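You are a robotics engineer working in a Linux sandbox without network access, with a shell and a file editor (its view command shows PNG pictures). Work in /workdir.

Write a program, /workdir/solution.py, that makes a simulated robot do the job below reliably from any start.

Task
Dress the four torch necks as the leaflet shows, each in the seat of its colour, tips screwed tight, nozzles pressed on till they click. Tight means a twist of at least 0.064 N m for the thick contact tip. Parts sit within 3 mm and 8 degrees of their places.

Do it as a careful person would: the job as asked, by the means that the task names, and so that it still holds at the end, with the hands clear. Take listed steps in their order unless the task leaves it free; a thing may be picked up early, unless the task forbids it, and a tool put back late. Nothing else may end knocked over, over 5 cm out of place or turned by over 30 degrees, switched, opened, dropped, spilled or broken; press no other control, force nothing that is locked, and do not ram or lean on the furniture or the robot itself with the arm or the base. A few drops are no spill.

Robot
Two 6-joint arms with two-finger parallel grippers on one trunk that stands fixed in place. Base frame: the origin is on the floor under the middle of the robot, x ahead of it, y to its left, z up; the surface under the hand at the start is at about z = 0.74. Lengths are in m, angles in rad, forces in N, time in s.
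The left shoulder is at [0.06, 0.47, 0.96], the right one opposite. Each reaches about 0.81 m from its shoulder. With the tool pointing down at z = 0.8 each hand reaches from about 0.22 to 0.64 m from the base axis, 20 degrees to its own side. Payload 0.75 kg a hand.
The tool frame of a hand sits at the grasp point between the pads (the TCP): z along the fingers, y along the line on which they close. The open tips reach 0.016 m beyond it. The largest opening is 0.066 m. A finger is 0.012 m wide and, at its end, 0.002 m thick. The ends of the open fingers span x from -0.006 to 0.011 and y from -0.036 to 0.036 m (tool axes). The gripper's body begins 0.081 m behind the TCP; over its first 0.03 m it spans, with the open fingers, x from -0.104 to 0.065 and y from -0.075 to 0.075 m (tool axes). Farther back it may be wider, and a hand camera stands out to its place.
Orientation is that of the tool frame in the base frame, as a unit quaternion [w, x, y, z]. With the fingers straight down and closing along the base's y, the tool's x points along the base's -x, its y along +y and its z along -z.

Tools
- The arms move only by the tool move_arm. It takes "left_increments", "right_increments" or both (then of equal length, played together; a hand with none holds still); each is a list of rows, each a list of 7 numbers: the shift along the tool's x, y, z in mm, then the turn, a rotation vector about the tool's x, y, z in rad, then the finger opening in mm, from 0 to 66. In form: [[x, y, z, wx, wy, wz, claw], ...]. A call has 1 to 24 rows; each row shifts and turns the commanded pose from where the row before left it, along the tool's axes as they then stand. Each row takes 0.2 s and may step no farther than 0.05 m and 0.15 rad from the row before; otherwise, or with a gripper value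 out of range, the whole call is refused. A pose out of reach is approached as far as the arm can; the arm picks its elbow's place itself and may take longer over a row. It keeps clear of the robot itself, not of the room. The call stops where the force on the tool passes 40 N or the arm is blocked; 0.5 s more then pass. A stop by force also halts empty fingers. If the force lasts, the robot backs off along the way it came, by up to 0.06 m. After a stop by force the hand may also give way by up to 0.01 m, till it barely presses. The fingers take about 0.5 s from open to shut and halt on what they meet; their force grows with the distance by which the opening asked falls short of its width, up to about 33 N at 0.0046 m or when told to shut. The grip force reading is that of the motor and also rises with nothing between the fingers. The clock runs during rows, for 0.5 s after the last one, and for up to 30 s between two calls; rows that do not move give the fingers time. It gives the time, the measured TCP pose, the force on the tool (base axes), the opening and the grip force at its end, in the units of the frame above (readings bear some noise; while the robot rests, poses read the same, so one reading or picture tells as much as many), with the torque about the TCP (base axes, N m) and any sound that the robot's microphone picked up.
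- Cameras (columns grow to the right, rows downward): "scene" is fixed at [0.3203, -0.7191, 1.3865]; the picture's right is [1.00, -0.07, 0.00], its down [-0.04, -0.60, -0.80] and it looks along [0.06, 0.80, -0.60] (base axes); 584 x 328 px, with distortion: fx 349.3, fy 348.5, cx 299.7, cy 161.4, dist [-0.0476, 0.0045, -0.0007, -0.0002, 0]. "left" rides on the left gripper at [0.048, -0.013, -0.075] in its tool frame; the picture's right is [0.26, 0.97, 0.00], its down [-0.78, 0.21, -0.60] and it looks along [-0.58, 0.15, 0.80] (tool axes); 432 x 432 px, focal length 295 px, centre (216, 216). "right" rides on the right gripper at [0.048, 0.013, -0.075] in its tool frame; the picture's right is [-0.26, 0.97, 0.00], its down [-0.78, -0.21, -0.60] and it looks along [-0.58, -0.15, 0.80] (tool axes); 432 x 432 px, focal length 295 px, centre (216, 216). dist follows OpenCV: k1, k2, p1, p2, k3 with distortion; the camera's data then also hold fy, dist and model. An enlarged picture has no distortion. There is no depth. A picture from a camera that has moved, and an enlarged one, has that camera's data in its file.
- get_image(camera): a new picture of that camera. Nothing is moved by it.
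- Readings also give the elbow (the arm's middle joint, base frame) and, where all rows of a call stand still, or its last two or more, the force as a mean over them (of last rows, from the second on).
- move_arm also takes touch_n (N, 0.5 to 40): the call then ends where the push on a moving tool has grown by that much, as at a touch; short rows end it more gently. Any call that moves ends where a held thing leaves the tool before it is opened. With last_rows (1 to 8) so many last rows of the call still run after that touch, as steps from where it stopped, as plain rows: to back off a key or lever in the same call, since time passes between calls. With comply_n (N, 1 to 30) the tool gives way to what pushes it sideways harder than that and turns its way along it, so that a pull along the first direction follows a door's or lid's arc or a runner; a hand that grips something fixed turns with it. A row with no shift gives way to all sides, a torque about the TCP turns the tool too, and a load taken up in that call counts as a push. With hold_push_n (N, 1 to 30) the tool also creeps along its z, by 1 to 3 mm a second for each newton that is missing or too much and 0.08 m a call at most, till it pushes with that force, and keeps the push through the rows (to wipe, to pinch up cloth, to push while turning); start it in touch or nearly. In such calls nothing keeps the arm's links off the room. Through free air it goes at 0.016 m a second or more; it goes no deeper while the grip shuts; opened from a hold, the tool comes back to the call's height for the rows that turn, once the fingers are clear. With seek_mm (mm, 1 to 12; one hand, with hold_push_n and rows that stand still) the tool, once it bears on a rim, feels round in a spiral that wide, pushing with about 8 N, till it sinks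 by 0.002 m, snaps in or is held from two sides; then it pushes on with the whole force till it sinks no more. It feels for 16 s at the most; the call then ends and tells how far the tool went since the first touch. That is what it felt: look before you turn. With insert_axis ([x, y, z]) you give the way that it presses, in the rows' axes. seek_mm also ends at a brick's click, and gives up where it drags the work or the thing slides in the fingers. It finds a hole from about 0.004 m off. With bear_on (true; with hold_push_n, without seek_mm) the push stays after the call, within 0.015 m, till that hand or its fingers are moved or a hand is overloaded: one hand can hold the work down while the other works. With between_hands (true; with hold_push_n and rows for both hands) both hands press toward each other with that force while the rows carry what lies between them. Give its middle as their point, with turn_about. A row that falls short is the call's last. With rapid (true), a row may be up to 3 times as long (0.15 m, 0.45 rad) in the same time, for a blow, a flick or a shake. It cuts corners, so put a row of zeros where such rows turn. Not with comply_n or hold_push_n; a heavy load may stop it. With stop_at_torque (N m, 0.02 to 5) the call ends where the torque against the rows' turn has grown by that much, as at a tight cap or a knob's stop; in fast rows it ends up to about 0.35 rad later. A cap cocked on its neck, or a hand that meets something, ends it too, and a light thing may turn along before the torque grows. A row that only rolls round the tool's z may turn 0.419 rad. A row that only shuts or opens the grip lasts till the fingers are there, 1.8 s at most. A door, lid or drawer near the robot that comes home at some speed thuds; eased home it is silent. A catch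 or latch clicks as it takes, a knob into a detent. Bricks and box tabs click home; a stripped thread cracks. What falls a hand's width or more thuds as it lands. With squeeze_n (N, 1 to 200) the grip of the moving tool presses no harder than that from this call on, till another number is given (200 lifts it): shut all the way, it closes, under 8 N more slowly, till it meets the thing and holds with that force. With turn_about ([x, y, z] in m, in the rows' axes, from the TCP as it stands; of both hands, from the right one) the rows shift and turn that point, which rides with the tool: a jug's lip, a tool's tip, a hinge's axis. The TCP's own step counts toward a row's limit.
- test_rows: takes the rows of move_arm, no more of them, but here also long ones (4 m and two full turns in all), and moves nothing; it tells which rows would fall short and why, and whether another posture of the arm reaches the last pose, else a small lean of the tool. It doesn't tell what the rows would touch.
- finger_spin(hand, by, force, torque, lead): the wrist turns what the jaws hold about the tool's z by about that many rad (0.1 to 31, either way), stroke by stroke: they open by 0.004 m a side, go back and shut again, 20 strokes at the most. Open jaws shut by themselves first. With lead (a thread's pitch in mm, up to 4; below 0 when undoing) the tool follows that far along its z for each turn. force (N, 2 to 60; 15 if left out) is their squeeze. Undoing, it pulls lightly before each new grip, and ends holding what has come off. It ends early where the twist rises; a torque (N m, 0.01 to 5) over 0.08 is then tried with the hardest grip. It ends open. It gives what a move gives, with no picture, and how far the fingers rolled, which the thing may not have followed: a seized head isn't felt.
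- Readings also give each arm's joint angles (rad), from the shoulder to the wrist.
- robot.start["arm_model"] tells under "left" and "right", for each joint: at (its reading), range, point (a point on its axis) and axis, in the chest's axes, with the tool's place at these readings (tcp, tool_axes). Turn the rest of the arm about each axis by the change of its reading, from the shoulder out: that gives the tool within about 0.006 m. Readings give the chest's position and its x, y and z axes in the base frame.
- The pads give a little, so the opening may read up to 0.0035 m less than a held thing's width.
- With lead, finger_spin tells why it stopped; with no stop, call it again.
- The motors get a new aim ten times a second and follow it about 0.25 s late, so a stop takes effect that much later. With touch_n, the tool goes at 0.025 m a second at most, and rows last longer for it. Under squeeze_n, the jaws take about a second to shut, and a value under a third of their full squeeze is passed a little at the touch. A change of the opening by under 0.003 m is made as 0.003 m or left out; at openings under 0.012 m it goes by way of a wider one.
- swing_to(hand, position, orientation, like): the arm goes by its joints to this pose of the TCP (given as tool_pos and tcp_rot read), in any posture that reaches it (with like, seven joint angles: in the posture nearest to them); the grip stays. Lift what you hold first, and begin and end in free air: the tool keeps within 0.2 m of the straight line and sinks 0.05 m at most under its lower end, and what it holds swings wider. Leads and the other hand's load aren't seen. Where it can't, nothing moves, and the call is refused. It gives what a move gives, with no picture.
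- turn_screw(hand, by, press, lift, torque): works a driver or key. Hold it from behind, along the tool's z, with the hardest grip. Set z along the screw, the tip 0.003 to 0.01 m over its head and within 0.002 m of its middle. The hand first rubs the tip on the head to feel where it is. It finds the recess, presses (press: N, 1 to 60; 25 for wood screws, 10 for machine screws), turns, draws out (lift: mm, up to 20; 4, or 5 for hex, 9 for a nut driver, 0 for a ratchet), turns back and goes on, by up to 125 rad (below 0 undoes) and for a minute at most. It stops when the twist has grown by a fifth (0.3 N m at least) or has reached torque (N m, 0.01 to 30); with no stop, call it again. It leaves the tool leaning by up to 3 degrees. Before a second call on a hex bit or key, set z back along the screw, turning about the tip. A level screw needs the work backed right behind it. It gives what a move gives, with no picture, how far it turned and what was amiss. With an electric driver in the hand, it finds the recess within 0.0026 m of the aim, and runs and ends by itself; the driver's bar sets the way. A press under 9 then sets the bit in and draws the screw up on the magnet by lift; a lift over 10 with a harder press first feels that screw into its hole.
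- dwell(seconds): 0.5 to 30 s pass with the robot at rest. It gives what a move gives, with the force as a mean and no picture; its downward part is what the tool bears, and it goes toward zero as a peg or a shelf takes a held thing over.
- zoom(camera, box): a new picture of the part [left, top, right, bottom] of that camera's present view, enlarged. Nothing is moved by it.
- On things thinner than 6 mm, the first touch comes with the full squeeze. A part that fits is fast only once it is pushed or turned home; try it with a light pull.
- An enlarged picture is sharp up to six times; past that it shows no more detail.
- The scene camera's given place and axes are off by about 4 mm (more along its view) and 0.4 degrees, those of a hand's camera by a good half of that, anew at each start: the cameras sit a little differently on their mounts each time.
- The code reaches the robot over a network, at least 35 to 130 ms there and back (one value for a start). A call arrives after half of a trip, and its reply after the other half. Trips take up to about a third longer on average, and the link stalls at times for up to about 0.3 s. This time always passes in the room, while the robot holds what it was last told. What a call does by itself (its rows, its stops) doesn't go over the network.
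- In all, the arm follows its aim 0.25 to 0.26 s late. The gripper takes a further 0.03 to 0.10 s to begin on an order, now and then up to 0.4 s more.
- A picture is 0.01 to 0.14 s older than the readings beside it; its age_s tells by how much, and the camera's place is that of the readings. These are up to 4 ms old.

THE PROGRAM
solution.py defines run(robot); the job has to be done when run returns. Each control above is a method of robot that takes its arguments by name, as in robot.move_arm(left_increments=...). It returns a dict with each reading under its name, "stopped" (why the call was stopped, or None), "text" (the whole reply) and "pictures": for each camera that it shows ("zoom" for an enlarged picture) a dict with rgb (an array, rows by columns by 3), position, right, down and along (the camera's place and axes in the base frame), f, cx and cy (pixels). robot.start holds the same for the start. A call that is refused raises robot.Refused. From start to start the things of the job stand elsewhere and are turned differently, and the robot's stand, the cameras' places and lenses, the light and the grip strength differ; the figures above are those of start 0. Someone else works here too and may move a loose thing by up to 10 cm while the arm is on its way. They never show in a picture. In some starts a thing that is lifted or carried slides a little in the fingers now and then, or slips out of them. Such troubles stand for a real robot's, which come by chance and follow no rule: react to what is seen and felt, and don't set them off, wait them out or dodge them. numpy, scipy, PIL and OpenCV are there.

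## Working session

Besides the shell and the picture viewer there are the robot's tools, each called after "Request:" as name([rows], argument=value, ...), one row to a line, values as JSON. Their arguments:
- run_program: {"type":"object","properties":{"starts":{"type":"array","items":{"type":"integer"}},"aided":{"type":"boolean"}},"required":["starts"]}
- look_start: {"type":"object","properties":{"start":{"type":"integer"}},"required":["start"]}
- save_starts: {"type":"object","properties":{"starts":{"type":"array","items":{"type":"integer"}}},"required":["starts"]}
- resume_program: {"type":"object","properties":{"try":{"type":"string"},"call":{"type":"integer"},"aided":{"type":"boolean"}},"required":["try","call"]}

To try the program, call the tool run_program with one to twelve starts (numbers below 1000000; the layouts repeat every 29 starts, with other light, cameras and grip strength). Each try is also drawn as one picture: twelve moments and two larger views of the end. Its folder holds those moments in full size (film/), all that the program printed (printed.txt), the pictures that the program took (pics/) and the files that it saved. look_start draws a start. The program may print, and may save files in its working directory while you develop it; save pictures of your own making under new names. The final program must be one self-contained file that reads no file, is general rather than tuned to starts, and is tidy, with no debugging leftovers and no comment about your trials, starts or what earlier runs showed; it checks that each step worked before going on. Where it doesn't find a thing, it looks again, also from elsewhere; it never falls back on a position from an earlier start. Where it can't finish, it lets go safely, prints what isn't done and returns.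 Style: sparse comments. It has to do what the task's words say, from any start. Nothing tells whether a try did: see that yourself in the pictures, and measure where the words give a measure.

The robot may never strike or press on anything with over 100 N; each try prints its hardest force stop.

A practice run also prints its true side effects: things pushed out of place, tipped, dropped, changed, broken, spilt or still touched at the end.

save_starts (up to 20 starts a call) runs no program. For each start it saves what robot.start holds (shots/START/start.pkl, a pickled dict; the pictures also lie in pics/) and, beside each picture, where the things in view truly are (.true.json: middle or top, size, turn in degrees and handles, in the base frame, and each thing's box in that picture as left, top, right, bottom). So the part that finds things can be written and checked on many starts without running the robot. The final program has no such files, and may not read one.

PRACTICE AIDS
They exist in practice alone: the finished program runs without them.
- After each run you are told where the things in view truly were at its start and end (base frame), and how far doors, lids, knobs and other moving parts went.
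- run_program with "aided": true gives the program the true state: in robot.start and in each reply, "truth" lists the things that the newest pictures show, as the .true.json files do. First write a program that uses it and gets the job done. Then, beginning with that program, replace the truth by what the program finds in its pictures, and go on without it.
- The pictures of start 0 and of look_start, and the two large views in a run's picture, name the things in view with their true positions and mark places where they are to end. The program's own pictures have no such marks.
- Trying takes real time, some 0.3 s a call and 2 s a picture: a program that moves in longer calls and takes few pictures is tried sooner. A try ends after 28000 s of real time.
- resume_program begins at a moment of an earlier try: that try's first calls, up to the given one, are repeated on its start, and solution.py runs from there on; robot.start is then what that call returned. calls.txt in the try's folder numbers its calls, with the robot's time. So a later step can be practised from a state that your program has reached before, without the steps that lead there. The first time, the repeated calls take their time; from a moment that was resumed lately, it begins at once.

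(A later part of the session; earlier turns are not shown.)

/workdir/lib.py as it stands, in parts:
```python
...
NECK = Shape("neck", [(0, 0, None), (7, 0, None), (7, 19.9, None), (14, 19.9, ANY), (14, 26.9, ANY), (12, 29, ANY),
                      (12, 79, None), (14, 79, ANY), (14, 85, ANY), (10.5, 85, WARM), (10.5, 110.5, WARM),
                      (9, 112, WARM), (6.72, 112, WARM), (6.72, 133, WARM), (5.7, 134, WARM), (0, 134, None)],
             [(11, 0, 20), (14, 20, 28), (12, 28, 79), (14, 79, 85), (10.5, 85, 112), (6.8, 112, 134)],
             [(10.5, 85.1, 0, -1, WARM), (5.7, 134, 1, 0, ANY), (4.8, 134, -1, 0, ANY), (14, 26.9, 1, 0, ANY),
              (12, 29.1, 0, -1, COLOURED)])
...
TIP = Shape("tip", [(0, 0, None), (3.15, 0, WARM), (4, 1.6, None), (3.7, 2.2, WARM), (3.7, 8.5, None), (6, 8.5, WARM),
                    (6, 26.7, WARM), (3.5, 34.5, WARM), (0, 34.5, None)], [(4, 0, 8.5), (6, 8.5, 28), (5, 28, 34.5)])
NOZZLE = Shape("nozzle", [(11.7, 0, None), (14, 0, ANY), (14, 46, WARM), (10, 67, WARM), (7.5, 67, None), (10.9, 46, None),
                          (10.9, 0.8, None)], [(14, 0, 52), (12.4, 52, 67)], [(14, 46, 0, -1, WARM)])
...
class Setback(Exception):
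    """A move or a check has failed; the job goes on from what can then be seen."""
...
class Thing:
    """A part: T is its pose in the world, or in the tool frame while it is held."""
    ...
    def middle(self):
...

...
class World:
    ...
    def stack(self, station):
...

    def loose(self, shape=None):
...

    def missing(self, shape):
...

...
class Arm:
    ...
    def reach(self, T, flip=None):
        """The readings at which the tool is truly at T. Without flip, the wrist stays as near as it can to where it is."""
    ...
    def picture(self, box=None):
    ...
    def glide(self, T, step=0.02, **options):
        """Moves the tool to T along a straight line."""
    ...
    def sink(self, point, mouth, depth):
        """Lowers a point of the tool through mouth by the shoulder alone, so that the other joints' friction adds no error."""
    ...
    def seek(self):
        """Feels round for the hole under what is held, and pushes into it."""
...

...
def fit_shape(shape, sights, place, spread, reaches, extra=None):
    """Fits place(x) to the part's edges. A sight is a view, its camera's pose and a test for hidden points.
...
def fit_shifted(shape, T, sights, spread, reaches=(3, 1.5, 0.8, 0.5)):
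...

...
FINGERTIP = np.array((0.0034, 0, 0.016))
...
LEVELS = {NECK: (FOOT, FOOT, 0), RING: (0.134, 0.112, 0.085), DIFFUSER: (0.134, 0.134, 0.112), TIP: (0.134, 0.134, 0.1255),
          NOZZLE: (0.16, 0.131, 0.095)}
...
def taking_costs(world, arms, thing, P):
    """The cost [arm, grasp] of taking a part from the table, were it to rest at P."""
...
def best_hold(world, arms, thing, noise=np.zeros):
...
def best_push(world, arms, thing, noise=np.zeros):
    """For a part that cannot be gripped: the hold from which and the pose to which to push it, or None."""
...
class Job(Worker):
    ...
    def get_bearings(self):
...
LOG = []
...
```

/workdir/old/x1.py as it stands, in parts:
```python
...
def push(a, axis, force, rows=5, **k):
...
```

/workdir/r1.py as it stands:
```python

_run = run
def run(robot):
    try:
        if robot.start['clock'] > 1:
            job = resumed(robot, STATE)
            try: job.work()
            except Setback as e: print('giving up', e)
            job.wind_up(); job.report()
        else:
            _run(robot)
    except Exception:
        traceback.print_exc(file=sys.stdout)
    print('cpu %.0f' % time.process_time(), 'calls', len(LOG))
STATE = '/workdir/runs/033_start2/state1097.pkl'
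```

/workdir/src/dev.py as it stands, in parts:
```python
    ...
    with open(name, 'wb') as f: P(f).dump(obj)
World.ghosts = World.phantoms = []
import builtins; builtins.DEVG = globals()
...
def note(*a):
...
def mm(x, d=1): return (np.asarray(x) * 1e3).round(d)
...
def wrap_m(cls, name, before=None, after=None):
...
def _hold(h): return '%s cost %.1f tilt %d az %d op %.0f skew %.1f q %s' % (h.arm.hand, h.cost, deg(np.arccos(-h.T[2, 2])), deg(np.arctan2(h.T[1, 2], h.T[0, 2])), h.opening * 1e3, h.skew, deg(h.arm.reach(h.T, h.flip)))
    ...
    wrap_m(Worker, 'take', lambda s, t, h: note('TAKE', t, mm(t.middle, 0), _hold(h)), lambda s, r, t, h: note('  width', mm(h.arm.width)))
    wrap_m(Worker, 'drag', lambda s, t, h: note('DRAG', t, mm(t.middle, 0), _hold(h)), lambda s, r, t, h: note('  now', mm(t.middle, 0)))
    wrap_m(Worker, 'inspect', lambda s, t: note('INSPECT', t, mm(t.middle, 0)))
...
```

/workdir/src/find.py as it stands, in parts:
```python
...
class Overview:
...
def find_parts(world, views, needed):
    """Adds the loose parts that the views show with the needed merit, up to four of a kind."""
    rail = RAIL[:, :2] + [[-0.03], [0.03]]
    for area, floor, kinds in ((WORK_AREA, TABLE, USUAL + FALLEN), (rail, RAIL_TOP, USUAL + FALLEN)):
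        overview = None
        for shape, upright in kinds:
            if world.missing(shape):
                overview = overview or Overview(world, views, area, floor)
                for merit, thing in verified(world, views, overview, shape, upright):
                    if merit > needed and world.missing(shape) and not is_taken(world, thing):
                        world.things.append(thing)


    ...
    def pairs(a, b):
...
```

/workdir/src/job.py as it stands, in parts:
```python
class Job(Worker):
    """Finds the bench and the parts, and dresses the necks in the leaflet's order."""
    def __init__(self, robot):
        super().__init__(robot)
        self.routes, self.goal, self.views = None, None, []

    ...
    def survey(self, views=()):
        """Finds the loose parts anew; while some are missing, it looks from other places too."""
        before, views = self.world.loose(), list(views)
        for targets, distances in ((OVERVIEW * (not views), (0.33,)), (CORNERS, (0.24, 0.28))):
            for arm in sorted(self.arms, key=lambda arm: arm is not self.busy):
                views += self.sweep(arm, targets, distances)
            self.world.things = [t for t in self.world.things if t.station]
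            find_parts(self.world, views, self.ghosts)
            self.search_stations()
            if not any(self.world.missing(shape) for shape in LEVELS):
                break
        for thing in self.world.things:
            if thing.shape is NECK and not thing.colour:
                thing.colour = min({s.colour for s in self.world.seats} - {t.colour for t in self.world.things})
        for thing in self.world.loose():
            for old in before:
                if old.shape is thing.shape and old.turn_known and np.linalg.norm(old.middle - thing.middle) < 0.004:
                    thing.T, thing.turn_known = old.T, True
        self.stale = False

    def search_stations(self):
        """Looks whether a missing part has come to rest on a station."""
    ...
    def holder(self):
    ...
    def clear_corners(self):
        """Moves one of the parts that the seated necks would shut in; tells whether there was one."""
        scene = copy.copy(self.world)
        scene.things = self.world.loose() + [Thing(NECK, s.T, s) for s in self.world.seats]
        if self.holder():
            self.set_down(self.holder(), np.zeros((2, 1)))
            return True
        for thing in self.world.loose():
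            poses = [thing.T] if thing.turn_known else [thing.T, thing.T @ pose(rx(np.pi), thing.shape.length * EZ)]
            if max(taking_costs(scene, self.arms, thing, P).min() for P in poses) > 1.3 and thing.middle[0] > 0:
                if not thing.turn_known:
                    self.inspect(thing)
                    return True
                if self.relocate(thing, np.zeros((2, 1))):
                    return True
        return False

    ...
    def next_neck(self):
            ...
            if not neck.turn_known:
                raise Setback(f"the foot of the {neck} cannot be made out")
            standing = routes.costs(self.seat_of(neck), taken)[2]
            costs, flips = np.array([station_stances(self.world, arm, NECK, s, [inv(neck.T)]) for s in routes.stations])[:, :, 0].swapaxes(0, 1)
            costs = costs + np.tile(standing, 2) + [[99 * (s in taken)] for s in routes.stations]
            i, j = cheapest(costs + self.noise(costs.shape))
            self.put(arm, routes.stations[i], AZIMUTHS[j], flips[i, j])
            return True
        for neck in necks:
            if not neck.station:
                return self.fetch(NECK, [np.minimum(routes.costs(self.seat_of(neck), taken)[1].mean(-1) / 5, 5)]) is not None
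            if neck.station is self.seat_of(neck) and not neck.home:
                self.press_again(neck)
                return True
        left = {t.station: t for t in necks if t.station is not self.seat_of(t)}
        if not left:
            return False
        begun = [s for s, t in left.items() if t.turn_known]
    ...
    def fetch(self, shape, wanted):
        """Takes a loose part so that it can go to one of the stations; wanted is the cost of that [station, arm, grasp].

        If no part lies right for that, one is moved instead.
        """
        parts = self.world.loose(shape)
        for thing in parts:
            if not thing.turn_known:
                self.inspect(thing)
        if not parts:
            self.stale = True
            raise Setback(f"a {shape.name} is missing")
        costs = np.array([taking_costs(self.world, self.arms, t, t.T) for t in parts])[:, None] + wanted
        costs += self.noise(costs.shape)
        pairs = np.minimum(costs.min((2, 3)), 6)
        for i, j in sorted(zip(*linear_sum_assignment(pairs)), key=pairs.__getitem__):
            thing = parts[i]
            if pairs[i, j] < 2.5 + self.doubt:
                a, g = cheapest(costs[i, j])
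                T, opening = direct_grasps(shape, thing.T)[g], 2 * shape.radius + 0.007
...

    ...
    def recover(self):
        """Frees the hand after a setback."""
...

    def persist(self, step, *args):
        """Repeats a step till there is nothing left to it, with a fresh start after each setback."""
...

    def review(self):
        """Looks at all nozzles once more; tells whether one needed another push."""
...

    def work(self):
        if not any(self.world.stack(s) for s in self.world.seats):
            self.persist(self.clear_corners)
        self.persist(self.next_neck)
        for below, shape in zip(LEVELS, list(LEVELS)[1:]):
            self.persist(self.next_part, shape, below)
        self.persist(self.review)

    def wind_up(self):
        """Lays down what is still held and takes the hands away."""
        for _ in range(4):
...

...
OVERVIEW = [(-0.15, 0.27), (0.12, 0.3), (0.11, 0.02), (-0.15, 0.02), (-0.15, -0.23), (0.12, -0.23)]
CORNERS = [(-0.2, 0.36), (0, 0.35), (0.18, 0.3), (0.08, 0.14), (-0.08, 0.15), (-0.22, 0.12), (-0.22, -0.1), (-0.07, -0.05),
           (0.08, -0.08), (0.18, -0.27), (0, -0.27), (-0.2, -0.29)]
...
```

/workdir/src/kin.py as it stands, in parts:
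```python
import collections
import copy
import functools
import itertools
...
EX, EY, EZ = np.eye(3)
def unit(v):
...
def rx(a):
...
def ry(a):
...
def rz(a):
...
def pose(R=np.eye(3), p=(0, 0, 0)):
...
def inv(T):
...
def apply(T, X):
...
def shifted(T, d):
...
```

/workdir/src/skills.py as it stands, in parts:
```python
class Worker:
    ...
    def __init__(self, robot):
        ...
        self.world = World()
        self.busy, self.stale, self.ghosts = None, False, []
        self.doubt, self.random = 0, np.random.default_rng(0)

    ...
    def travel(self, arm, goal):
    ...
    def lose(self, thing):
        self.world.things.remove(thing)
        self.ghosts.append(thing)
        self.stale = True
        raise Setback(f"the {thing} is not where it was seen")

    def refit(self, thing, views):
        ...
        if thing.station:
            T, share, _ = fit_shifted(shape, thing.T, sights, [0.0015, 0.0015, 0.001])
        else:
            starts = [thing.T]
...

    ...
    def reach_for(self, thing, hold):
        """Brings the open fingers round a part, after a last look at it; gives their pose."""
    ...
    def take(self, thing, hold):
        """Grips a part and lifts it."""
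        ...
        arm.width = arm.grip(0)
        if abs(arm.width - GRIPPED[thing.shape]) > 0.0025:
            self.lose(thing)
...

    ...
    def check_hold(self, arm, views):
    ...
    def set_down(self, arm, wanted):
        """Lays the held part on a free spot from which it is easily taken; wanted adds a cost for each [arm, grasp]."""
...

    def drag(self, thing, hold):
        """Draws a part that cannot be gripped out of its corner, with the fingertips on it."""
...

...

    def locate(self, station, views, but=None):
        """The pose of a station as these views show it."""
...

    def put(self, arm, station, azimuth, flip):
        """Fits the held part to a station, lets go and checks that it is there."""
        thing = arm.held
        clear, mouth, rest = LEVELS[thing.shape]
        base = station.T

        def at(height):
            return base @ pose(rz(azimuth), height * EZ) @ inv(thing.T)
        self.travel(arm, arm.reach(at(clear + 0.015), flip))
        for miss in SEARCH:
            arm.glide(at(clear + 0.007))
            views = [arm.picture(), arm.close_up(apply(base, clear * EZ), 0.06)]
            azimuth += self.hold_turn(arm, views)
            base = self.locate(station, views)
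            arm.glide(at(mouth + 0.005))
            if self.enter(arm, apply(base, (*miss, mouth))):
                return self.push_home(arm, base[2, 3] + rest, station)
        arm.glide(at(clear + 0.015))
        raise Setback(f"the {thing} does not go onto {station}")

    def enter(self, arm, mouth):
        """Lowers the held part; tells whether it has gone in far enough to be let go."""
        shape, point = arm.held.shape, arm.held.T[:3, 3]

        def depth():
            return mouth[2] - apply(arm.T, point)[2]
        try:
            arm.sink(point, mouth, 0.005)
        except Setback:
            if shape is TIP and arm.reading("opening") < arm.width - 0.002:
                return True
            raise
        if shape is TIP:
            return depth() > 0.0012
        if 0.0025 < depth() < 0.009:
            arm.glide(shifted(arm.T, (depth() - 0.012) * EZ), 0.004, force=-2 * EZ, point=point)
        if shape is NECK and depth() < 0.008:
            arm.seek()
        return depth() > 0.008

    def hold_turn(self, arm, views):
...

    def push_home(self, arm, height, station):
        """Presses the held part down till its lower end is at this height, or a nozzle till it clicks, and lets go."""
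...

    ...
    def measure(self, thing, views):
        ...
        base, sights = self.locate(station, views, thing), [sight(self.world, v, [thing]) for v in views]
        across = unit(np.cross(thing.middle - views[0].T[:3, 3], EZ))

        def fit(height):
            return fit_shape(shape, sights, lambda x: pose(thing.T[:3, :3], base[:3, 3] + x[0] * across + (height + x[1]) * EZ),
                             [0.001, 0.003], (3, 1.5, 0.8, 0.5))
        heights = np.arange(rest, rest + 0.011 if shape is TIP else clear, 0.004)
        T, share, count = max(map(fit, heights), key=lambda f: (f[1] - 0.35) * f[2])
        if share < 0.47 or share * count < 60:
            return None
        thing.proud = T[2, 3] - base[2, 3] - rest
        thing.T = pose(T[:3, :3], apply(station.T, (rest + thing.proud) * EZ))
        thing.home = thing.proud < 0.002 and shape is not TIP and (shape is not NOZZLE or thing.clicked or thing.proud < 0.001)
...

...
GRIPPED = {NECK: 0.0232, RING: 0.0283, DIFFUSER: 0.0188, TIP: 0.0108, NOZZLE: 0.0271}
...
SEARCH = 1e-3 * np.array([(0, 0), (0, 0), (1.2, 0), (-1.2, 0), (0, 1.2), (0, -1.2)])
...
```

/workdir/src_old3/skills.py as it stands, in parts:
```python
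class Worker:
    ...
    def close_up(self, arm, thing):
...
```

View /workdir/v/a.jpg

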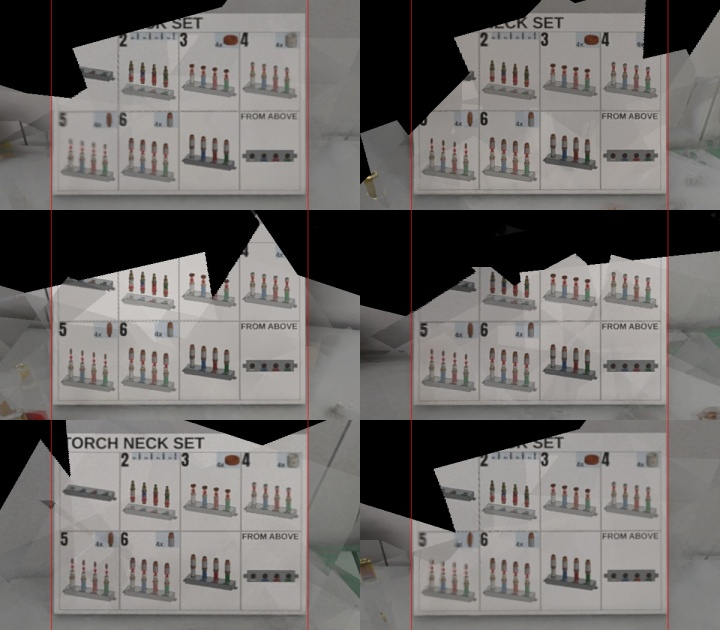

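```bash
cd /workdir && cp -r src src_old4 && python - <<'E'
def sub(s,a,b):
    assert s.count(a)==1,(s.count(a),a); return s.replace(a,b)
s=open('src/skills.py').read()
s=sub(s,"self.busy, self.stale, self.ghosts = None, False, []","self.busy, self.stale = None, False")
s=sub(s,'''        self.world.things.remove(thing)
        self.ghosts.append(thing)
        self.stale = True
''','''        self.world.things.remove(thing)
        self.world.ghosts.append(thing)
        self.world.phantoms.append(thing)
        self.stale = True
''')
s=sub(s,'''            T, share, _ = fit_shifted(shape, thing.T, sights, [0.0015, 0.0015, 0.001])
''','''            T, share, _ = fit_shifted(shape, thing.T, sights, [0.003, 0.003, 0.002], (6, 4, 2, 1, 0.5)[2 * (shape is not NECK):])
''')
a=s.index('    def drag('); b=s.index('    def locate(')
s=s[:a]+'''    def push(self, thing, hold, end):
        """Shoves a part out of its corner with the shut fingertips."""
        arm, T = hold.arm, self.reach_for(thing, hold)
        end, self.stale = shifted(end, T[:3, 3] - hold.T[:3, 3]), True
        arm.glide(end, 0.003)
        arm.glide(shifted(end, 0.04 * EZ))

    def relocate(self, thing, wanted):
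        """Moves a part that lies awkwardly to a better spot, or a step toward it; tells whether there was a way."""
        try:
            for self.world.give in (0, 0.007):
                hold = best_hold(self.world, self.arms, thing, self.noise)
                if hold.cost > 4 - self.doubt / 2 and (way := best_push(self.world, self.arms, thing, self.noise)):
                    self.push(thing, *way[:2])
                    return True
                if hold.cost < np.inf:
                    self.take(thing, hold)
                    break
        finally:
            self.world.give = 0
        if hold.arm.held:
            self.set_down(hold.arm, wanted)
        return hold.cost < np.inf

'''+s[b:]
a=s.index('    def put('); b=s.index('    def push_home(')
s=s[:a]+'''    def put(self, arm, station, azimuth, flip):
        """Fits the held part to a station, lets go and checks that it is there."""
        thing, base = arm.held, station.T
        clear, mouth, rest = LEVELS[thing.shape]

        def at(height):
            return base @ pose(rz(azimuth), height * EZ) @ inv(thing.T)

        def look():
            """Places the part in the hand and the station anew; gives how deep the one is in the other."""
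            nonlocal azimuth, base
            views, before = [arm.picture(), arm.close_up(apply(base, clear * EZ), 0.06)], thing.T
            self.check_hold(arm, views)
            azimuth += np.pi * (before[:3, 0] @ thing.T[:3, 0] < 0)
            base = self.locate(station, views)
            return base[2, 3] + mouth - (arm.T @ thing.T)[2, 3]
        self.travel(arm, arm.reach(at(clear + 0.015), flip))
        for miss in SEARCH:
            arm.glide(at(clear + 0.007))
            look()
            arm.glide(at(mouth + 0.005))
            if self.enter(arm, apply(base, (*miss, mouth))) or thing.shape is TIP and look() > 0.0012:
                return self.push_home(arm, base[2, 3] + rest, station)
        arm.glide(at(clear + 0.015))
        raise Setback(f"the {thing} does not go onto {station}")

    def enter(self, arm, mouth):
        """Lowers the held part; tells whether it has gone in far enough to be let go."""
        shape, point = arm.held.shape, arm.held.T[:3, 3]

        def depth():
            return mouth[2] - apply(arm.T, point)[2]
        if shape is TIP:
            # The thread may take the tip with a jolt, or out of the fingers.
            with contextlib.suppress(Setback):
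                arm.sink(point, mouth, 0.004)
            return arm.slipped or depth() > 0.002
        arm.sink(point, mouth, 0.005)
        if 0.0025 < depth() < 0.009:
            arm.glide(shifted(arm.T, (depth() - 0.012) * EZ), 0.004, force=-2 * EZ, point=point)
        if shape is NECK and depth() < 0.008:
            arm.seek()
        return depth() > 0.008

'''+s[b:]
s=sub(s,'''        across = unit(np.cross(thing.middle - views[0].T[:3, 3], EZ))

        def fit(height):
            return fit_shape(shape, sights, lambda x: pose(thing.T[:3, :3], base[:3, 3] + x[0] * across + (height + x[1]) * EZ),
                             [0.001, 0.003], (3, 1.5, 0.8, 0.5))
''','''        across = unit(np.cross(thing.middle - views[0].T[:3, 3], EZ))
        axes, lean = np.array([across, np.cross(EZ, across), EZ]), 0.015 if shape is NECK else 1e-6
        spread, reaches = ([0.001, 1e-6], (3, 1.5, 0.8, 0.5)) if station.is_seat else ([0.003, 0.003], (6, 4, 2, 1, 0.5))

        def fit(height):
            def place(x):
                return pose(rx(x[3]) @ ry(x[4]) @ thing.T[:3, :3], base[:3, 3] + height * EZ + x[:3] @ axes)
            return fit_shape(shape, sights, place, spread + [0.003, lean, lean], reaches)
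''')
s=sub(s,"thing.T = pose(T[:3, :3], apply(station.T, (rest + thing.proud) * EZ))","thing.T = pose(thing.T[:3, :3], apply(station.T, (rest + thing.proud) * EZ))")
s=sub(s,"if abs(arm.width - GRIPPED[thing.shape]) > 0.0025:","if not 0.75 * GRIPPED[thing.shape] < arm.width < GRIPPED[thing.shape] + 0.0025:")
open('src/skills.py','w').write(s)

s=open('src/job.py').read()
s=sub(s,"self.routes, self.goal, self.views = None, None, []","self.routes, self.goal, self.trouble, self.views = None, None, None, []")
s=sub(s,'''        for targets, distances in ((OVERVIEW * (not views), (0.33,)), (CORNERS, (0.24, 0.28))):''',
'''        for targets, distances, needed in ((OVERVIEW * (not views), (0.33,), 1.1), (CORNERS, (0.24, 0.28), 0.9)):''')
s=sub(s,'''            find_parts(self.world, views, self.ghosts)
            self.search_stations()
            if not any(self.world.missing(shape) for shape in LEVELS):
                break
''','''            find_parts(self.world, views, needed)
            self.search_stations()
            if not any(self.world.missing(shape) for shape in LEVELS):
                break
        self.world.phantoms = [t for t in self.world.phantoms if t.station and self.world.missing(t.shape)]
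''')
s=sub(s,'''        if self.holder():
            self.set_down(self.holder(), np.zeros((2, 1)))
            return True
        for thing in self.world.loose():
            poses''','''        for thing in self.world.loose():
            poses''')
s=sub(s,'''        for neck in necks:
            if not neck.station:''','''        if self.world.missing(NECK):
            self.stale = True
            raise Setback("a neck is missing")
        for neck in necks:
            if not neck.station:''')
s=sub(s,"if pairs[i, j] < 2.5 + self.doubt:","if pairs[i, j] < min(2.5 + self.doubt, 6):")
a=s.index('    def persist('); b=s.index('    def review(')
s=s[:a]+'''    def persist(self, step, shape=None):
        """Repeats a step, which handles parts of one kind, till there is nothing left to it; starts afresh after each setback."""
        self.doubt = 0
        for _ in range(60):
            try:
                if self.trouble:
                    self.recover()
                if (arm := self.holder()) and arm.held.shape is not shape:
                    self.set_down(arm, np.zeros((2, 1)))
                if self.stale and not self.holder():
                    self.survey()
                if not step():
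                    return
                self.trouble, self.doubt = None, max(self.doubt - 0.5, 0)
            except Setback as setback:
                print("setback:", setback)
                self.trouble, self.doubt = setback, self.doubt + 1
                if self.doubt > 7:
                    break
        raise Setback(str(self.trouble or "the work does not get on"))

'''+s[b:]
a=s.index('    def work('); b=s.index('    def wind_up(')
s=s[:a]+'''    def work(self):
        if not any(self.world.stack(s) for s in self.world.seats):
            with contextlib.suppress(Setback):
                self.persist(self.clear_corners)
        self.persist(self.next_neck, NECK)
        for below, shape in zip(LEVELS, list(LEVELS)[1:]):
            self.persist(functools.partial(self.next_part, shape, below), shape)
        self.persist(self.review, NOZZLE)

'''+s[b:]
open('src/job.py','w').write(s)

s=open('src/find.py').read()
s=sub(s,'''                        world.things.append(thing)
''','''                        thing.turn_known &= merit > 1.2
                        world.things.append(thing)
''')
open('src/find.py','w').write(s)
s=open('src/kin.py').read()
s=sub(s,"import collections\n","import collections\nimport contextlib\n")
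open('src/kin.py','w').write(s)
s=open('src/dev.py').read()
s=sub(s,"wrap_m(Worker, 'drag', lambda s, t, h: note('DRAG', t, mm(t.middle, 0), _hold(h)), lambda s, r, t, h: note('  now', mm(t.middle, 0)))",
 "wrap_m(Worker, 'push', lambda s, t, h, e: note('DRAG', t, mm(t.middle, 0), _hold(h), 'from', mm(apply(h.T, FINGERTIP), 0), 'to', mm(apply(e, FINGERTIP), 0)))")
s=sub(s,"World.ghosts = World.phantoms = []","World.ghosts = World.phantoms = []; Job.trouble = None")
open('src/dev.py','w').write(s)
E
./mk r1.py; grep -n "self.ghosts\|turn_known" src/*.py | cut -c1-170
```

```text
src/find.py:177:                        thing.turn_known &= merit > 1.2
src/job.py:101:                if old.shape is thing.shape and old.turn_known and np.linalg.norm(old.middle - thing.middle) < 0.004:
src/job.py:102:                    thing.T, thing.turn_known = old.T, True
src/job.py:126:            poses = [thing.T] if thing.turn_known else [thing.T, thing.T @ pose(rx(np.pi), thing.shape.length * EZ)]
src/job.py:128:                if not thing.turn_known:
src/job.py:146:            if not neck.turn_known:
src/job.py:166:        begun = [s for s, t in left.items() if t.turn_known]
src/job.py:171:        later = held[..., (turn_ - np.arange(72)) % 36] if neck.turn_known else held.mean(-1, keepdims=True)
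src/job.py:185:            if not thing.turn_known:
src/job.py:201:                thing.turn_known = shape is not NECK
src/skills.py:100:            if not thing.upright and not thing.turn_known:
src/skills.py:111:        thing.turn_known = True
src/skills.py:169:                thing.T, thing.turn_known = T, True
src/world.py:23:        self.turn_known = shape not in (NECK, TIP)
src/world.py:67:        self.ghosts, self.phantoms = [], []
```

```bash
cd /workdir && cat > r3.py <<'E'

def run(robot):
    job = Job(robot)
    try:
        job.get_bearings()
        job.persist(job.clear_corners)
    except Setback as e:
        print('giving up', e)
    except Exception:
        traceback.print_exc(file=sys.stdout)
    job.wind_up()
    scene = copy.copy(job.world)
    scene.things = job.world.loose() + [Thing(NECK, s.T, s) for s in job.world.seats]
    note('END', [(t.shape.name[0], *mm(t.middle[:2], 0).astype(int).tolist(), round(float(c), 1)) for t in job.world.loose() if (c := taking_costs(scene, job.arms, t, t.T).min()) > 1.3], len(job.world.loose()))
    print('cpu %.0f' % time.process_time(), 'calls', len(LOG))
E
./mk r3.py
```

```text
(no output)
```

Request:
run_program(starts=[1,4,12,13,16,3,6,7])

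```text
start 1: the program ran to its end; ended at 431 s after 243 calls; force stops 0; side effects: none; picture: runs/037_start1/film.png
truly, at the start (base frame, m): white torch neck middle [0.5, 0.215, 0.811], turned -70.0 degrees; insulator ring middle [0.597, 0.022, 0.745], turned -170.0 degrees; gas diffuser middle [0.44, -0.28, 0.749], turned -56.0 degrees; blue torch neck middle [0.36, 0.215, 0.811], turned -125.0 degrees; insulator ring middle [0.618, -0.08, 0.745], turned 0.0 degrees; gas diffuser middle [0.697, -0.266, 0.749], turned 134.0 degrees; red torch neck middle [0.57, 0.215, 0.811], turned -30.0 degrees; insulator ring middle [0.454, 0.078, 0.745], turned 2.0 degrees; gas diffuser middle [0.386, -0.167, 0.749], turned -89.0 degrees; green torch neck middle [0.43, 0.215, 0.811], turned -90.0 degrees; insulator ring middle [0.352, -0.271, 0.745], turned 18.0 degrees; gas diffuser middle [0.277, -0.351, 0.749], turned 30.0 degrees; thick contact tip middle [0.344, 0.281, 0.746], turned 11.0 degrees; wide gas nozzle middle [0.587, -0.143, 0.754], turned 109.0 degrees; wide gas nozzle middle [0.343, 0.094, 0.754], turned 117.0 degrees; thick contact tip middle [0.412, 0.285, 0.746], turned -163.0 degrees
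truly, at the end (base frame, m): white torch neck middle [0.5, 0.215, 0.811], turned -70.0 degrees; insulator ring middle [0.311, 0.037, 0.745], turned -169.0 degrees; gas diffuser middle [0.44, -0.28, 0.749], turned -56.0 degrees; blue torch neck middle [0.36, 0.215, 0.811], turned -125.0 degrees; insulator ring middle [0.31, -0.122, 0.745], turned 0.0 degrees; gas diffuser middle [0.697, -0.266, 0.749], turned 134.0 degrees; red torch neck middle [0.57, 0.215, 0.811], turned -30.0 degrees; insulator ring middle [0.454, 0.078, 0.745], turned 2.0 degrees; green torch neck middle [0.43, 0.215, 0.811], turned -90.0 degrees; insulator ring middle [0.352, -0.271, 0.745], turned 18.0 degrees; gas diffuser middle [0.277, -0.351, 0.749], turned 30.0 degrees; thick contact tip middle [0.344, 0.281, 0.746], turned 11.0 degrees; wide gas nozzle middle [0.411, -0.338, 0.754], turned 104.0 degrees; thick contact tip middle [0.553, 0.181, 0.746], turned -93.0 degrees; wide gas nozzle middle [0.343, 0.094, 0.754], turned 117.0 degrees; thick contact tip middle [0.412, 0.285, 0.746], turned -163.0 degrees
setback: the tip is not where it was seen
cpu 66 calls 243

start 4: the program ran to its end; ended at 335 s after 213 calls; force stops 0; side effects: none; picture: runs/037_start4/film.png
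truly, at the start (base frame, m): white torch neck middle [0.45, 0.115, 0.811], turned -70.0 degrees; insulator ring middle [0.274, -0.132, 0.745], turned -140.0 degrees; gas diffuser middle [0.493, -0.439, 0.749], turned -16.0 degrees; blue torch neck middle [0.31, 0.115, 0.811], turned -125.0 degrees; insulator ring middle [0.3, 0.008, 0.745], turned 74.0 degrees; gas diffuser middle [0.431, -0.332, 0.749], turned 0.0 degrees; red torch neck middle [0.52, 0.115, 0.811], turned -30.0 degrees; insulator ring middle [0.537, 0.049, 0.745], turned 165.0 degrees; gas diffuser middle [0.261, -0.377, 0.749], turned 105.0 degrees; green torch neck middle [0.38, 0.115, 0.811], turned -90.0 degrees; insulator ring middle [0.385, -0.407, 0.745], turned 107.0 degrees; gas diffuser middle [0.654, -0.308, 0.749], turned 106.0 degrees; thick contact tip middle [0.525, -0.105, 0.746], turned -112.0 degrees; wide gas nozzle middle [0.565, -0.313, 0.754], turned -169.0 degrees; thick contact tip middle [0.485, -0.347, 0.746], turned 4.0 degrees; wide gas nozzle middle [0.533, -0.249, 0.754], turned -8.0 degrees
truly, at the end (base frame, m): white torch neck middle [0.45, 0.115, 0.811], turned -70.0 degrees; insulator ring middle [0.274, -0.132, 0.745], turned -140.0 degrees; gas diffuser middle [0.493, -0.439, 0.749], turned -16.0 degrees; blue torch neck middle [0.31, 0.115, 0.811], turned -125.0 degrees; insulator ring middle [0.3, 0.008, 0.745], turned 74.0 degrees; gas diffuser middle [0.431, -0.332, 0.749], turned 0.0 degrees; red torch neck middle [0.52, 0.115, 0.811], turned -30.0 degrees; insulator ring middle [0.537, 0.049, 0.745], turned 165.0 degrees; gas diffuser middle [0.261, -0.377, 0.749], turned 105.0 degrees; green torch neck middle [0.38, 0.115, 0.811], turned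 -90.0 degrees; insulator ring middle [0.385, -0.407, 0.745], turned 107.0 degrees; gas diffuser middle [0.654, -0.308, 0.749], turned 106.0 degrees; thick contact tip middle [0.36, 0.017, 0.746], turned -50.0 degrees; wide gas nozzle middle [0.565, -0.313, 0.754], turned -169.0 degrees; thick contact tip middle [0.485, -0.347, 0.746], turned 4.0 degrees; wide gas nozzle middle [0.259, -0.063, 0.754], turned 29.0 degrees
cpu 39 calls 213

start 12: the program ran to its end; ended at 242 s after 136 calls; force stops 0; side effects: none; picture: runs/037_start12/film.png
truly, at the start (base frame, m): white torch neck middle [0.5, 0.265, 0.811], turned -70.0 degrees; insulator ring middle [0.331, 0.199, 0.745], turned -124.0 degrees; gas diffuser middle [0.584, -0.16, 0.749], turned -42.0 degrees; blue torch neck middle [0.36, 0.265, 0.811], turned -125.0 degrees; insulator ring middle [0.368, 0.061, 0.745], turned -148.0 degrees; gas diffuser middle [0.594, 0.084, 0.749], turned -30.0 degrees; red torch neck middle [0.57, 0.265, 0.811], turned -30.0 degrees; insulator ring middle [0.423, -0.146, 0.745], turned 71.0 degrees; gas diffuser middle [0.298, -0.02, 0.749], turned -70.0 degrees; green torch neck middle [0.43, 0.265, 0.811], turned -90.0 degrees; insulator ring middle [0.29, -0.142, 0.745], turned 150.0 degrees; gas diffuser middle [0.414, 0.157, 0.749], turned 55.0 degrees; thick contact tip middle [0.426, -0.289, 0.746], turned 147.0 degrees; wide gas nozzle middle [0.501, -0.24, 0.754], turned -55.0 degrees; thick contact tip middle [0.354, -0.177, 0.746], turned -71.0 degrees; wide gas nozzle middle [0.509, -0.196, 0.754], turned 132.0 degrees
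truly, at the end (base frame, m): white torch neck middle [0.5, 0.265, 0.811], turned -70.0 degrees; insulator ring middle [0.331, 0.199, 0.745], turned -124.0 degrees; blue torch neck middle [0.36, 0.265, 0.811], turned -125.0 degrees; insulator ring middle [0.368, 0.061, 0.745], turned -148.0 degrees; gas diffuser middle [0.311, 0.128, 0.749], turned -33.0 degrees; red torch neck middle [0.57, 0.265, 0.811], turned -30.0 degrees; insulator ring middle [0.423, -0.146, 0.745], turned 71.0 degrees; gas diffuser middle [0.298, -0.02, 0.749], turned -70.0 degrees; green torch neck middle [0.43, 0.265, 0.811], turned -90.0 degrees; insulator ring middle [0.29, -0.142, 0.745], turned 150.0 degrees; gas diffuser middle [0.414, 0.157, 0.749], turned 55.0 degrees; thick contact tip middle [0.426, -0.289, 0.746], turned 147.0 degrees; wide gas nozzle middle [0.501, -0.24, 0.754], turned -55.0 degrees; thick contact tip middle [0.354, -0.177, 0.746], turned -71.0 degrees; wide gas nozzle middle [0.509, -0.196, 0.754], turned 132.0 degrees; wide gas nozzle middle [0.462, -0.078, 0.754], turned -103.0 degrees
cpu 27 calls 136

start 13: the program ran to its end; ended at 215 s after 132 calls; force stops 0; side effects: none; picture: runs/037_start13/film.png
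truly, at the start (base frame, m): white torch neck middle [0.5, 0.265, 0.811], turned -70.0 degrees; insulator ring middle [0.366, 0.383, 0.745], turned 33.0 degrees; gas diffuser middle [0.611, 0.003, 0.749], turned -115.0 degrees; blue torch neck middle [0.36, 0.265, 0.811], turned -125.0 degrees; insulator ring middle [0.41, 0.19, 0.745], turned -10.0 degrees; gas diffuser middle [0.296, 0.074, 0.749], turned -64.0 degrees; red torch neck middle [0.57, 0.265, 0.811], turned -30.0 degrees; insulator ring middle [0.62, 0.082, 0.745], turned -18.0 degrees; gas diffuser middle [0.534, -0.216, 0.749], turned -92.0 degrees; green torch neck middle [0.43, 0.265, 0.811], turned -90.0 degrees; insulator ring middle [0.352, -0.037, 0.745], turned -80.0 degrees; gas diffuser middle [0.605, -0.232, 0.749], turned 86.0 degrees; thick contact tip middle [0.3, -0.01, 0.746], turned -63.0 degrees; wide gas nozzle middle [0.442, -0.134, 0.754], turned 165.0 degrees; thick contact tip middle [0.361, -0.155, 0.746], turned 164.0 degrees; wide gas nozzle middle [0.462, 0.0, 0.754], turned -170.0 degrees
truly, at the end (base frame, m): white torch neck middle [0.5, 0.265, 0.811], turned -70.0 degrees; insulator ring middle [0.366, 0.383, 0.745], turned 33.0 degrees; gas diffuser middle [0.611, 0.003, 0.749], turned -115.0 degrees; blue torch neck middle [0.36, 0.265, 0.811], turned -125.0 degrees; insulator ring middle [0.41, 0.19, 0.745], turned -10.0 degrees; gas diffuser middle [0.296, 0.074, 0.749], turned -64.0 degrees; red torch neck middle [0.57, 0.265, 0.811], turned -30.0 degrees; insulator ring middle [0.348, 0.09, 0.745], turned -21.0 degrees; gas diffuser middle [0.534, -0.216, 0.749], turned -92.0 degrees; green torch neck middle [0.43, 0.265, 0.811], turned -90.0 degrees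; insulator ring middle [0.352, -0.037, 0.745], turned -80.0 degrees; gas diffuser middle [0.605, -0.232, 0.749], turned 86.0 degrees; thick contact tip middle [0.3, -0.01, 0.746], turned -63.0 degrees; wide gas nozzle middle [0.442, -0.134, 0.754], turned 165.0 degrees; thick contact tip middle [0.361, -0.155, 0.746], turned 164.0 degrees; wide gas nozzle middle [0.462, 0.0, 0.754], turned -170.0 degrees
cpu 22 calls 132

start 16: the program ran to its end; ended at 345 s after 211 calls; force stops 0; side effects: none; picture: runs/037_start16/film.png
truly, at the start (base frame, m): white torch neck middle [0.45, 0.315, 0.811], turned -70.0 degrees; insulator ring middle [0.374, 0.202, 0.745], turned -112.0 degrees; gas diffuser middle [0.388, -0.22, 0.749], turned 86.0 degrees; blue torch neck middle [0.31, 0.315, 0.811], turned -125.0 degrees; insulator ring middle [0.285, -0.111, 0.745], turned -120.0 degrees; gas diffuser middle [0.309, 0.181, 0.749], turned 6.0 degrees; red torch neck middle [0.52, 0.315, 0.811], turned -30.0 degrees; insulator ring middle [0.549, 0.249, 0.745], turned 159.0 degrees; gas diffuser middle [0.478, -0.199, 0.749], turned -91.0 degrees; green torch neck middle [0.38, 0.315, 0.811], turned -90.0 degrees; insulator ring middle [0.389, 0.257, 0.745], turned 167.0 degrees; gas diffuser middle [0.282, 0.019, 0.749], turned -31.0 degrees; thick contact tip middle [0.294, 0.126, 0.746], turned -123.0 degrees; wide gas nozzle middle [0.528, -0.005, 0.754], turned 79.0 degrees; thick contact tip middle [0.553, -0.147, 0.746], turned -148.0 degrees; wide gas nozzle middle [0.357, -0.171, 0.754], turned 174.0 degrees
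truly, at the end (base frame, m): gas diffuser middle [0.388, -0.222, 0.749], turned 85.0 degrees; blue torch neck middle [0.31, 0.315, 0.811], turned -125.0 degrees; insulator ring middle [0.274, -0.104, 0.745], turned -120.0 degrees; gas diffuser middle [0.478, -0.199, 0.749], turned -91.0 degrees; green torch neck middle [0.38, 0.315, 0.811], turned -90.0 degrees; gas diffuser middle [0.282, 0.019, 0.749], turned -31.0 degrees; wide gas nozzle middle [0.286, -0.117, 0.763], turned -121.0 degrees; thick contact tip middle [0.553, -0.147, 0.746], turned -148.0 degrees; wide gas nozzle middle [0.357, -0.165, 0.754], turned 86.0 degrees; thick contact tip middle [0.264, 0.08, 0.746], turned 150.0 degrees; wide gas nozzle middle [0.567, -0.219, 0.754], turned -104.0 degrees; thick contact tip middle [0.409, 0.001, 0.746], turned -116.0 degrees; wide gas nozzle middle [0.351, -0.103, 0.754], turned 157.0 degrees; blue tip box middle [0.28, -0.488, 0.752], turned -96.0 degrees; yellow roll box middle [0.285, -0.39, 0.755], turned -82.0 degrees; orange nozzle box middle [0.375, -0.475, 0.755], turned -86.0 degrees
setback: the nozzle has slipped
cpu 48 calls 211

start 3: the program ran to its end; ended at 133 s after 73 calls; force stops 0; side effects: none; picture: runs/037_start3/film.png
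truly, at the start (base frame, m): white torch neck middle [0.5, 0.265, 0.811], turned -70.0 degrees; insulator ring middle [0.64, 0.127, 0.745], turned 4.0 degrees; gas diffuser middle [0.603, -0.168, 0.749], turned 12.0 degrees; blue torch neck middle [0.36, 0.265, 0.811], turned -125.0 degrees; insulator ring middle [0.507, 0.345, 0.745], turned -32.0 degrees; gas diffuser middle [0.34, -0.291, 0.749], turned 84.0 degrees; red torch neck middle [0.57, 0.265, 0.811], turned -30.0 degrees; insulator ring middle [0.596, 0.201, 0.745], turned 34.0 degrees; gas diffuser middle [0.344, -0.109, 0.749], turned 168.0 degrees; green torch neck middle [0.43, 0.265, 0.811], turned -90.0 degrees; insulator ring middle [0.455, 0.166, 0.745], turned 174.0 degrees; gas diffuser middle [0.461, 0.076, 0.749], turned 106.0 degrees; thick contact tip middle [0.328, 0.072, 0.746], turned 75.0 degrees; wide gas nozzle middle [0.419, -0.147, 0.754], turned 102.0 degrees; thick contact tip middle [0.291, -0.159, 0.746], turned 22.0 degrees; wide gas nozzle middle [0.639, -0.227, 0.754], turned 36.0 degrees
truly, at the end (base frame, m): white torch neck middle [0.5, 0.265, 0.811], turned -70.0 degrees; insulator ring middle [0.64, 0.127, 0.745], turned 4.0 degrees; gas diffuser middle [0.603, -0.168, 0.749], turned 12.0 degrees; blue torch neck middle [0.36, 0.265, 0.811], turned -125.0 degrees; insulator ring middle [0.507, 0.345, 0.745], turned -32.0 degrees; gas diffuser middle [0.34, -0.291, 0.749], turned 84.0 degrees; red torch neck middle [0.57, 0.265, 0.811], turned -30.0 degrees; insulator ring middle [0.596, 0.201, 0.745], turned 34.0 degrees; gas diffuser middle [0.344, -0.109, 0.749], turned 168.0 degrees; green torch neck middle [0.43, 0.265, 0.811], turned -90.0 degrees;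 insulator ring middle [0.455, 0.166, 0.745], turned 174.0 degrees; gas diffuser middle [0.461, 0.076, 0.749], turned 106.0 degrees; thick contact tip middle [0.328, 0.072, 0.746], turned 75.0 degrees; wide gas nozzle middle [0.419, -0.147, 0.754], turned 102.0 degrees; wide gas nozzle middle [0.639, -0.227, 0.754], turned 36.0 degrees; wide gas nozzle middle [0.499, -0.182, 0.754], turned 37.0 degrees
cpu 15 calls 73

start 6: the program ran to its end; ended at 235 s after 140 calls; force stops 0; side effects: none; picture: runs/037_start6/film.png
truly, at the start (base frame, m): white torch neck middle [0.5, 0.365, 0.811], turned -70.0 degrees; insulator ring middle [0.295, 0.425, 0.745], turned 98.0 degrees; gas diffuser middle [0.525, -0.117, 0.749], turned -36.0 degrees; blue torch neck middle [0.36, 0.365, 0.811], turned -125.0 degrees; insulator ring middle [0.45, 0.468, 0.745], turned 46.0 degrees; gas diffuser middle [0.404, -0.174, 0.749], turned 138.0 degrees; red torch neck middle [0.57, 0.365, 0.811], turned -30.0 degrees; insulator ring middle [0.617, 0.08, 0.745], turned -116.0 degrees; gas diffuser middle [0.358, -0.111, 0.749], turned 173.0 degrees; green torch neck middle [0.43, 0.365, 0.811], turned -90.0 degrees; insulator ring middle [0.366, 0.016, 0.745], turned 165.0 degrees; gas diffuser middle [0.599, 0.029, 0.749], turned 113.0 degrees; thick contact tip middle [0.427, 0.008, 0.746], turned 140.0 degrees; wide gas nozzle middle [0.464, 0.043, 0.754], turned -90.0 degrees; thick contact tip middle [0.633, -0.056, 0.746], turned 73.0 degrees; wide gas nozzle middle [0.481, -0.083, 0.754], turned -99.0 degrees
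truly, at the end (base frame, m): white torch neck middle [0.5, 0.365, 0.811], turned -70.0 degrees; insulator ring middle [0.295, 0.425, 0.745], turned 98.0 degrees; blue torch neck middle [0.36, 0.365, 0.811], turned -125.0 degrees; insulator ring middle [0.45, 0.468, 0.745], turned 46.0 degrees; gas diffuser middle [0.404, -0.174, 0.749], turned 138.0 degrees; red torch neck middle [0.57, 0.365, 0.811], turned -30.0 degrees; insulator ring middle [0.31, 0.148, 0.745], turned -114.0 degrees; gas diffuser middle [0.358, -0.111, 0.749], turned 173.0 degrees; green torch neck middle [0.43, 0.365, 0.811], turned -90.0 degrees; insulator ring middle [0.366, 0.016, 0.745], turned 165.0 degrees; gas diffuser middle [0.311, 0.048, 0.749], turned 109.0 degrees; thick contact tip middle [0.427, 0.008, 0.746], turned 140.0 degrees; wide gas nozzle middle [0.464, 0.043, 0.754], turned -90.0 degrees; thick contact tip middle [0.309, -0.126, 0.746], turned 31.0 degrees; wide gas nozzle middle [0.481, -0.083, 0.754], turned -99.0 degrees; thick contact tip middle [0.337, 0.094, 0.746], turned -2.0 degrees
cpu 19 calls 140

start 7: the program ran to its end; ended at 371 s after 204 calls; force stops 0; side effects: none; picture: runs/037_start7/film.png
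truly, at the start (base frame, m): white torch neck middle [0.5, 0.265, 0.811], turned -70.0 degrees; insulator ring middle [0.454, -0.097, 0.745], turned -118.0 degrees; gas diffuser middle [0.608, -0.012, 0.749], turned 127.0 degrees; blue torch neck middle [0.36, 0.265, 0.811], turned -125.0 degrees; insulator ring middle [0.357, -0.131, 0.745], turned -166.0 degrees; gas diffuser middle [0.3, -0.047, 0.749], turned -46.0 degrees; red torch neck middle [0.57, 0.265, 0.811], turned -30.0 degrees; insulator ring middle [0.349, 0.175, 0.745], turned -31.0 degrees; gas diffuser middle [0.616, -0.226, 0.749], turned 46.0 degrees; green torch neck middle [0.43, 0.265, 0.811], turned -90.0 degrees; insulator ring middle [0.297, -0.248, 0.745], turned 4.0 degrees; gas diffuser middle [0.599, -0.182, 0.749], turned 146.0 degrees; thick contact tip middle [0.634, 0.261, 0.746], turned -65.0 degrees; wide gas nozzle middle [0.589, -0.082, 0.754], turned -15.0 degrees; thick contact tip middle [0.483, 0.211, 0.746], turned 133.0 degrees; wide gas nozzle middle [0.737, -0.266, 0.754], turned 20.0 degrees
truly, at the end (base frame, m): white torch neck middle [0.5, 0.265, 0.811], turned -70.0 degrees; gas diffuser middle [0.309, -0.112, 0.749], turned 126.0 degrees; blue torch neck middle [0.36, 0.265, 0.811], turned -125.0 degrees; insulator ring middle [0.357, -0.131, 0.745], turned -166.0 degrees; gas diffuser middle [0.3, -0.047, 0.749], turned -46.0 degrees; insulator ring middle [0.349, 0.175, 0.745], turned -31.0 degrees; gas diffuser middle [0.616, -0.226, 0.749], turned 46.0 degrees; green torch neck middle [0.43, 0.265, 0.811], turned -90.0 degrees; insulator ring middle [0.297, -0.248, 0.745], turned 4.0 degrees; gas diffuser middle [0.599, -0.182, 0.749], turned 146.0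 degrees; wide gas nozzle middle [0.429, -0.258, 0.754], turned -11.0 degrees; thick contact tip middle [0.483, 0.211, 0.746], turned 133.0 degrees; wide gas nozzle middle [0.307, 0.049, 0.754], turned -170.0 degrees; thick contact tip middle [0.422, -0.16, 0.746], turned 31.0 degrees; thick contact tip middle [0.416, 0.181, 0.746], turned -80.0 degrees; wide gas nozzle middle [0.471, 0.368, 0.754], turned 111.0 degrees
setback: the nozzle has slipped
setback: the nozzle is not where it was seen
cpu 28 calls 204
```

```bash
cd /workdir; for d in runs/037_*; do echo "== $d $(tail -1 $d/printed.txt)"; grep -E "SETBACK|DRAG|TAKE|END" $d/notes.txt | cut -c1-150 | sed 's/skew.*from/from/; s/skew.*//' | head -12; done
```

```text
== runs/037_start1 cpu 66 calls 243
#77 131 TAKE ring [ 94. -51. 745.] right cost 1.2 tilt 33 az 41 op 36 
#100 169 TAKE ring [ 73.  52. 745.] left cost 3.3 tilt 33 az -41 op 36 
#126 204 TAKE nozzle [  64. -113.  754.] right cost 2.0 tilt 24 az 81 op 39 
#158 249 TAKE tip [ 82. 187. 746.] left cost 2.3 tilt 33 az 24 op 18 
#160 254 !! SETBACK the tip is not where it was seen < lose refit reach_for take relocate
#181 292 DRAG tip [  7. 210. 746.] left cost 1.9 tilt 43 az 45 op 0 from [-19. 211. 747.] to [ -4. 210. 747.]
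#211 350 DRAG tip [ 17. 210. 746.] left cost 3.0 tilt 52 az 30 op 0 from [ -4. 211. 747.] to [ 11. 210. 747.]
#243 431 END [('n', -79, -5, inf), ('n', -26, -184, 2.2), ('t', 24, 222, inf)] 16
== runs/037_start12 cpu 27 calls 136
#110 197 TAKE diffuser [ 69.  64. 750.] left cost 0.5 tilt 28 az -33 op 26 
#136 242 END [('n', -16, -217, inf), ('n', -63, -97, inf), ('n', -22, -260, inf), ('t', -22, -160, inf)] 16
== runs/037_start13 cpu 22 calls 132
#76 124 TAKE ring [ 96.  61. 745.] left cost 1.3 tilt 39 az -39 op 36 
#103 169 TAKE nozzle [ 124. -183.  754.] right cost 0.6 tilt 39 az 5 op 34 
#132 215 END [('n', -62, -20, inf), ('n', -51, -85, inf), ('d', 86, -17, inf), ('t', -50, 79, inf)] 16
== runs/037_start16 cpu 48 calls 211
#69 105 DRAG nozzle [ 50. -75. 754.] left cost 1.9 tilt 34 az -90 op 0 from [ 53. -36. 746.] to [ 52. -51. 746.]
#94 154 DRAG nozzle [ 61. -86. 754.] left cost 1.3 tilt 34 az -75 op 0 from [ 63. -48. 746.] to [ 61. -91. 746.]
#121 209 TAKE nozzle [  54. -126.  754.] right cost 2.1 tilt 14 az 77 op 51 
#136 238 !! SETBACK the nozzle has slipped < send follow travel set_down relocate
#184 308 TAKE tip [100.  27. 746.] left cost 0.4 tilt 22 az -12 op 18 
#211 345 END [('t', -66, -70, inf)] 15
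== runs/037_start3 cpu 15 calls 73
#73 133 END [] 16
== runs/037_start4 cpu 39 calls 213
#72 122 TAKE nozzle [  60. -120.  754.] right cost 1.2 tilt 20 az 136 op 34 
#103 171 DRAG tip [ 50.  26. 746.] right cost 2.8 tilt 34 az 105 op 0 from [ 48.  36. 752.] to [ 74.  26. 746.]
#158 258 TAKE tip [ 97. -11. 746.] right cost 0.3 tilt 22 az 76 op 18 
#186 295 TAKE tip [ 76.  15. 746.] right cost 0.4 tilt 16 az 62 op 18 
#213 335 END [] 16
== runs/037_start6 cpu 19 calls 140
#67 114 TAKE ring [ 93. -40. 745.] left cost 0.8 tilt 33 az -41 op 36 
#93 159 TAKE diffuser [ 75. -91. 750.] left cost 0.9 tilt 39 az -39 op 26 
#117 199 TAKE tip [ 109. -176.  746.] right cost 1.8 tilt 49 az 33 op 30 
#140 235 END [('n', -61, -77, inf)] 16
== runs/037_start7 cpu 28 calls 204
#79 152 TAKE nozzle [ 214. -289.  754.] right cost 0.8 tilt 44 az 19 op 34 
#98 198 TAKE nozzle [  64. -102.  754.] right cost 2.7 tilt 28 az 51 op 51 
#112 219 !! SETBACK the nozzle has slipped < send follow glide take relocate
#114 221 TAKE nozzle [ 76.  52. 754.] left cost 1.5 tilt 28 az -27 op 51 
#138 259 TAKE diffuser [ 83. -32. 750.] right cost 1.4 tilt 44 az 50 op 26 
#160 293 TAKE nozzle [  65. -101.  754.] right cost 2.6 tilt 28 az 50 op 51 
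#162 299 !! SETBACK the nozzle is not where it was seen < lose refit reach_for take relocate
#180 325 TAKE nozzle [  69. -106.  754.] right cost 1.4 tilt 23 az 25 op 51 
#204 371 END [('n', -34, -168, inf)] 16
```

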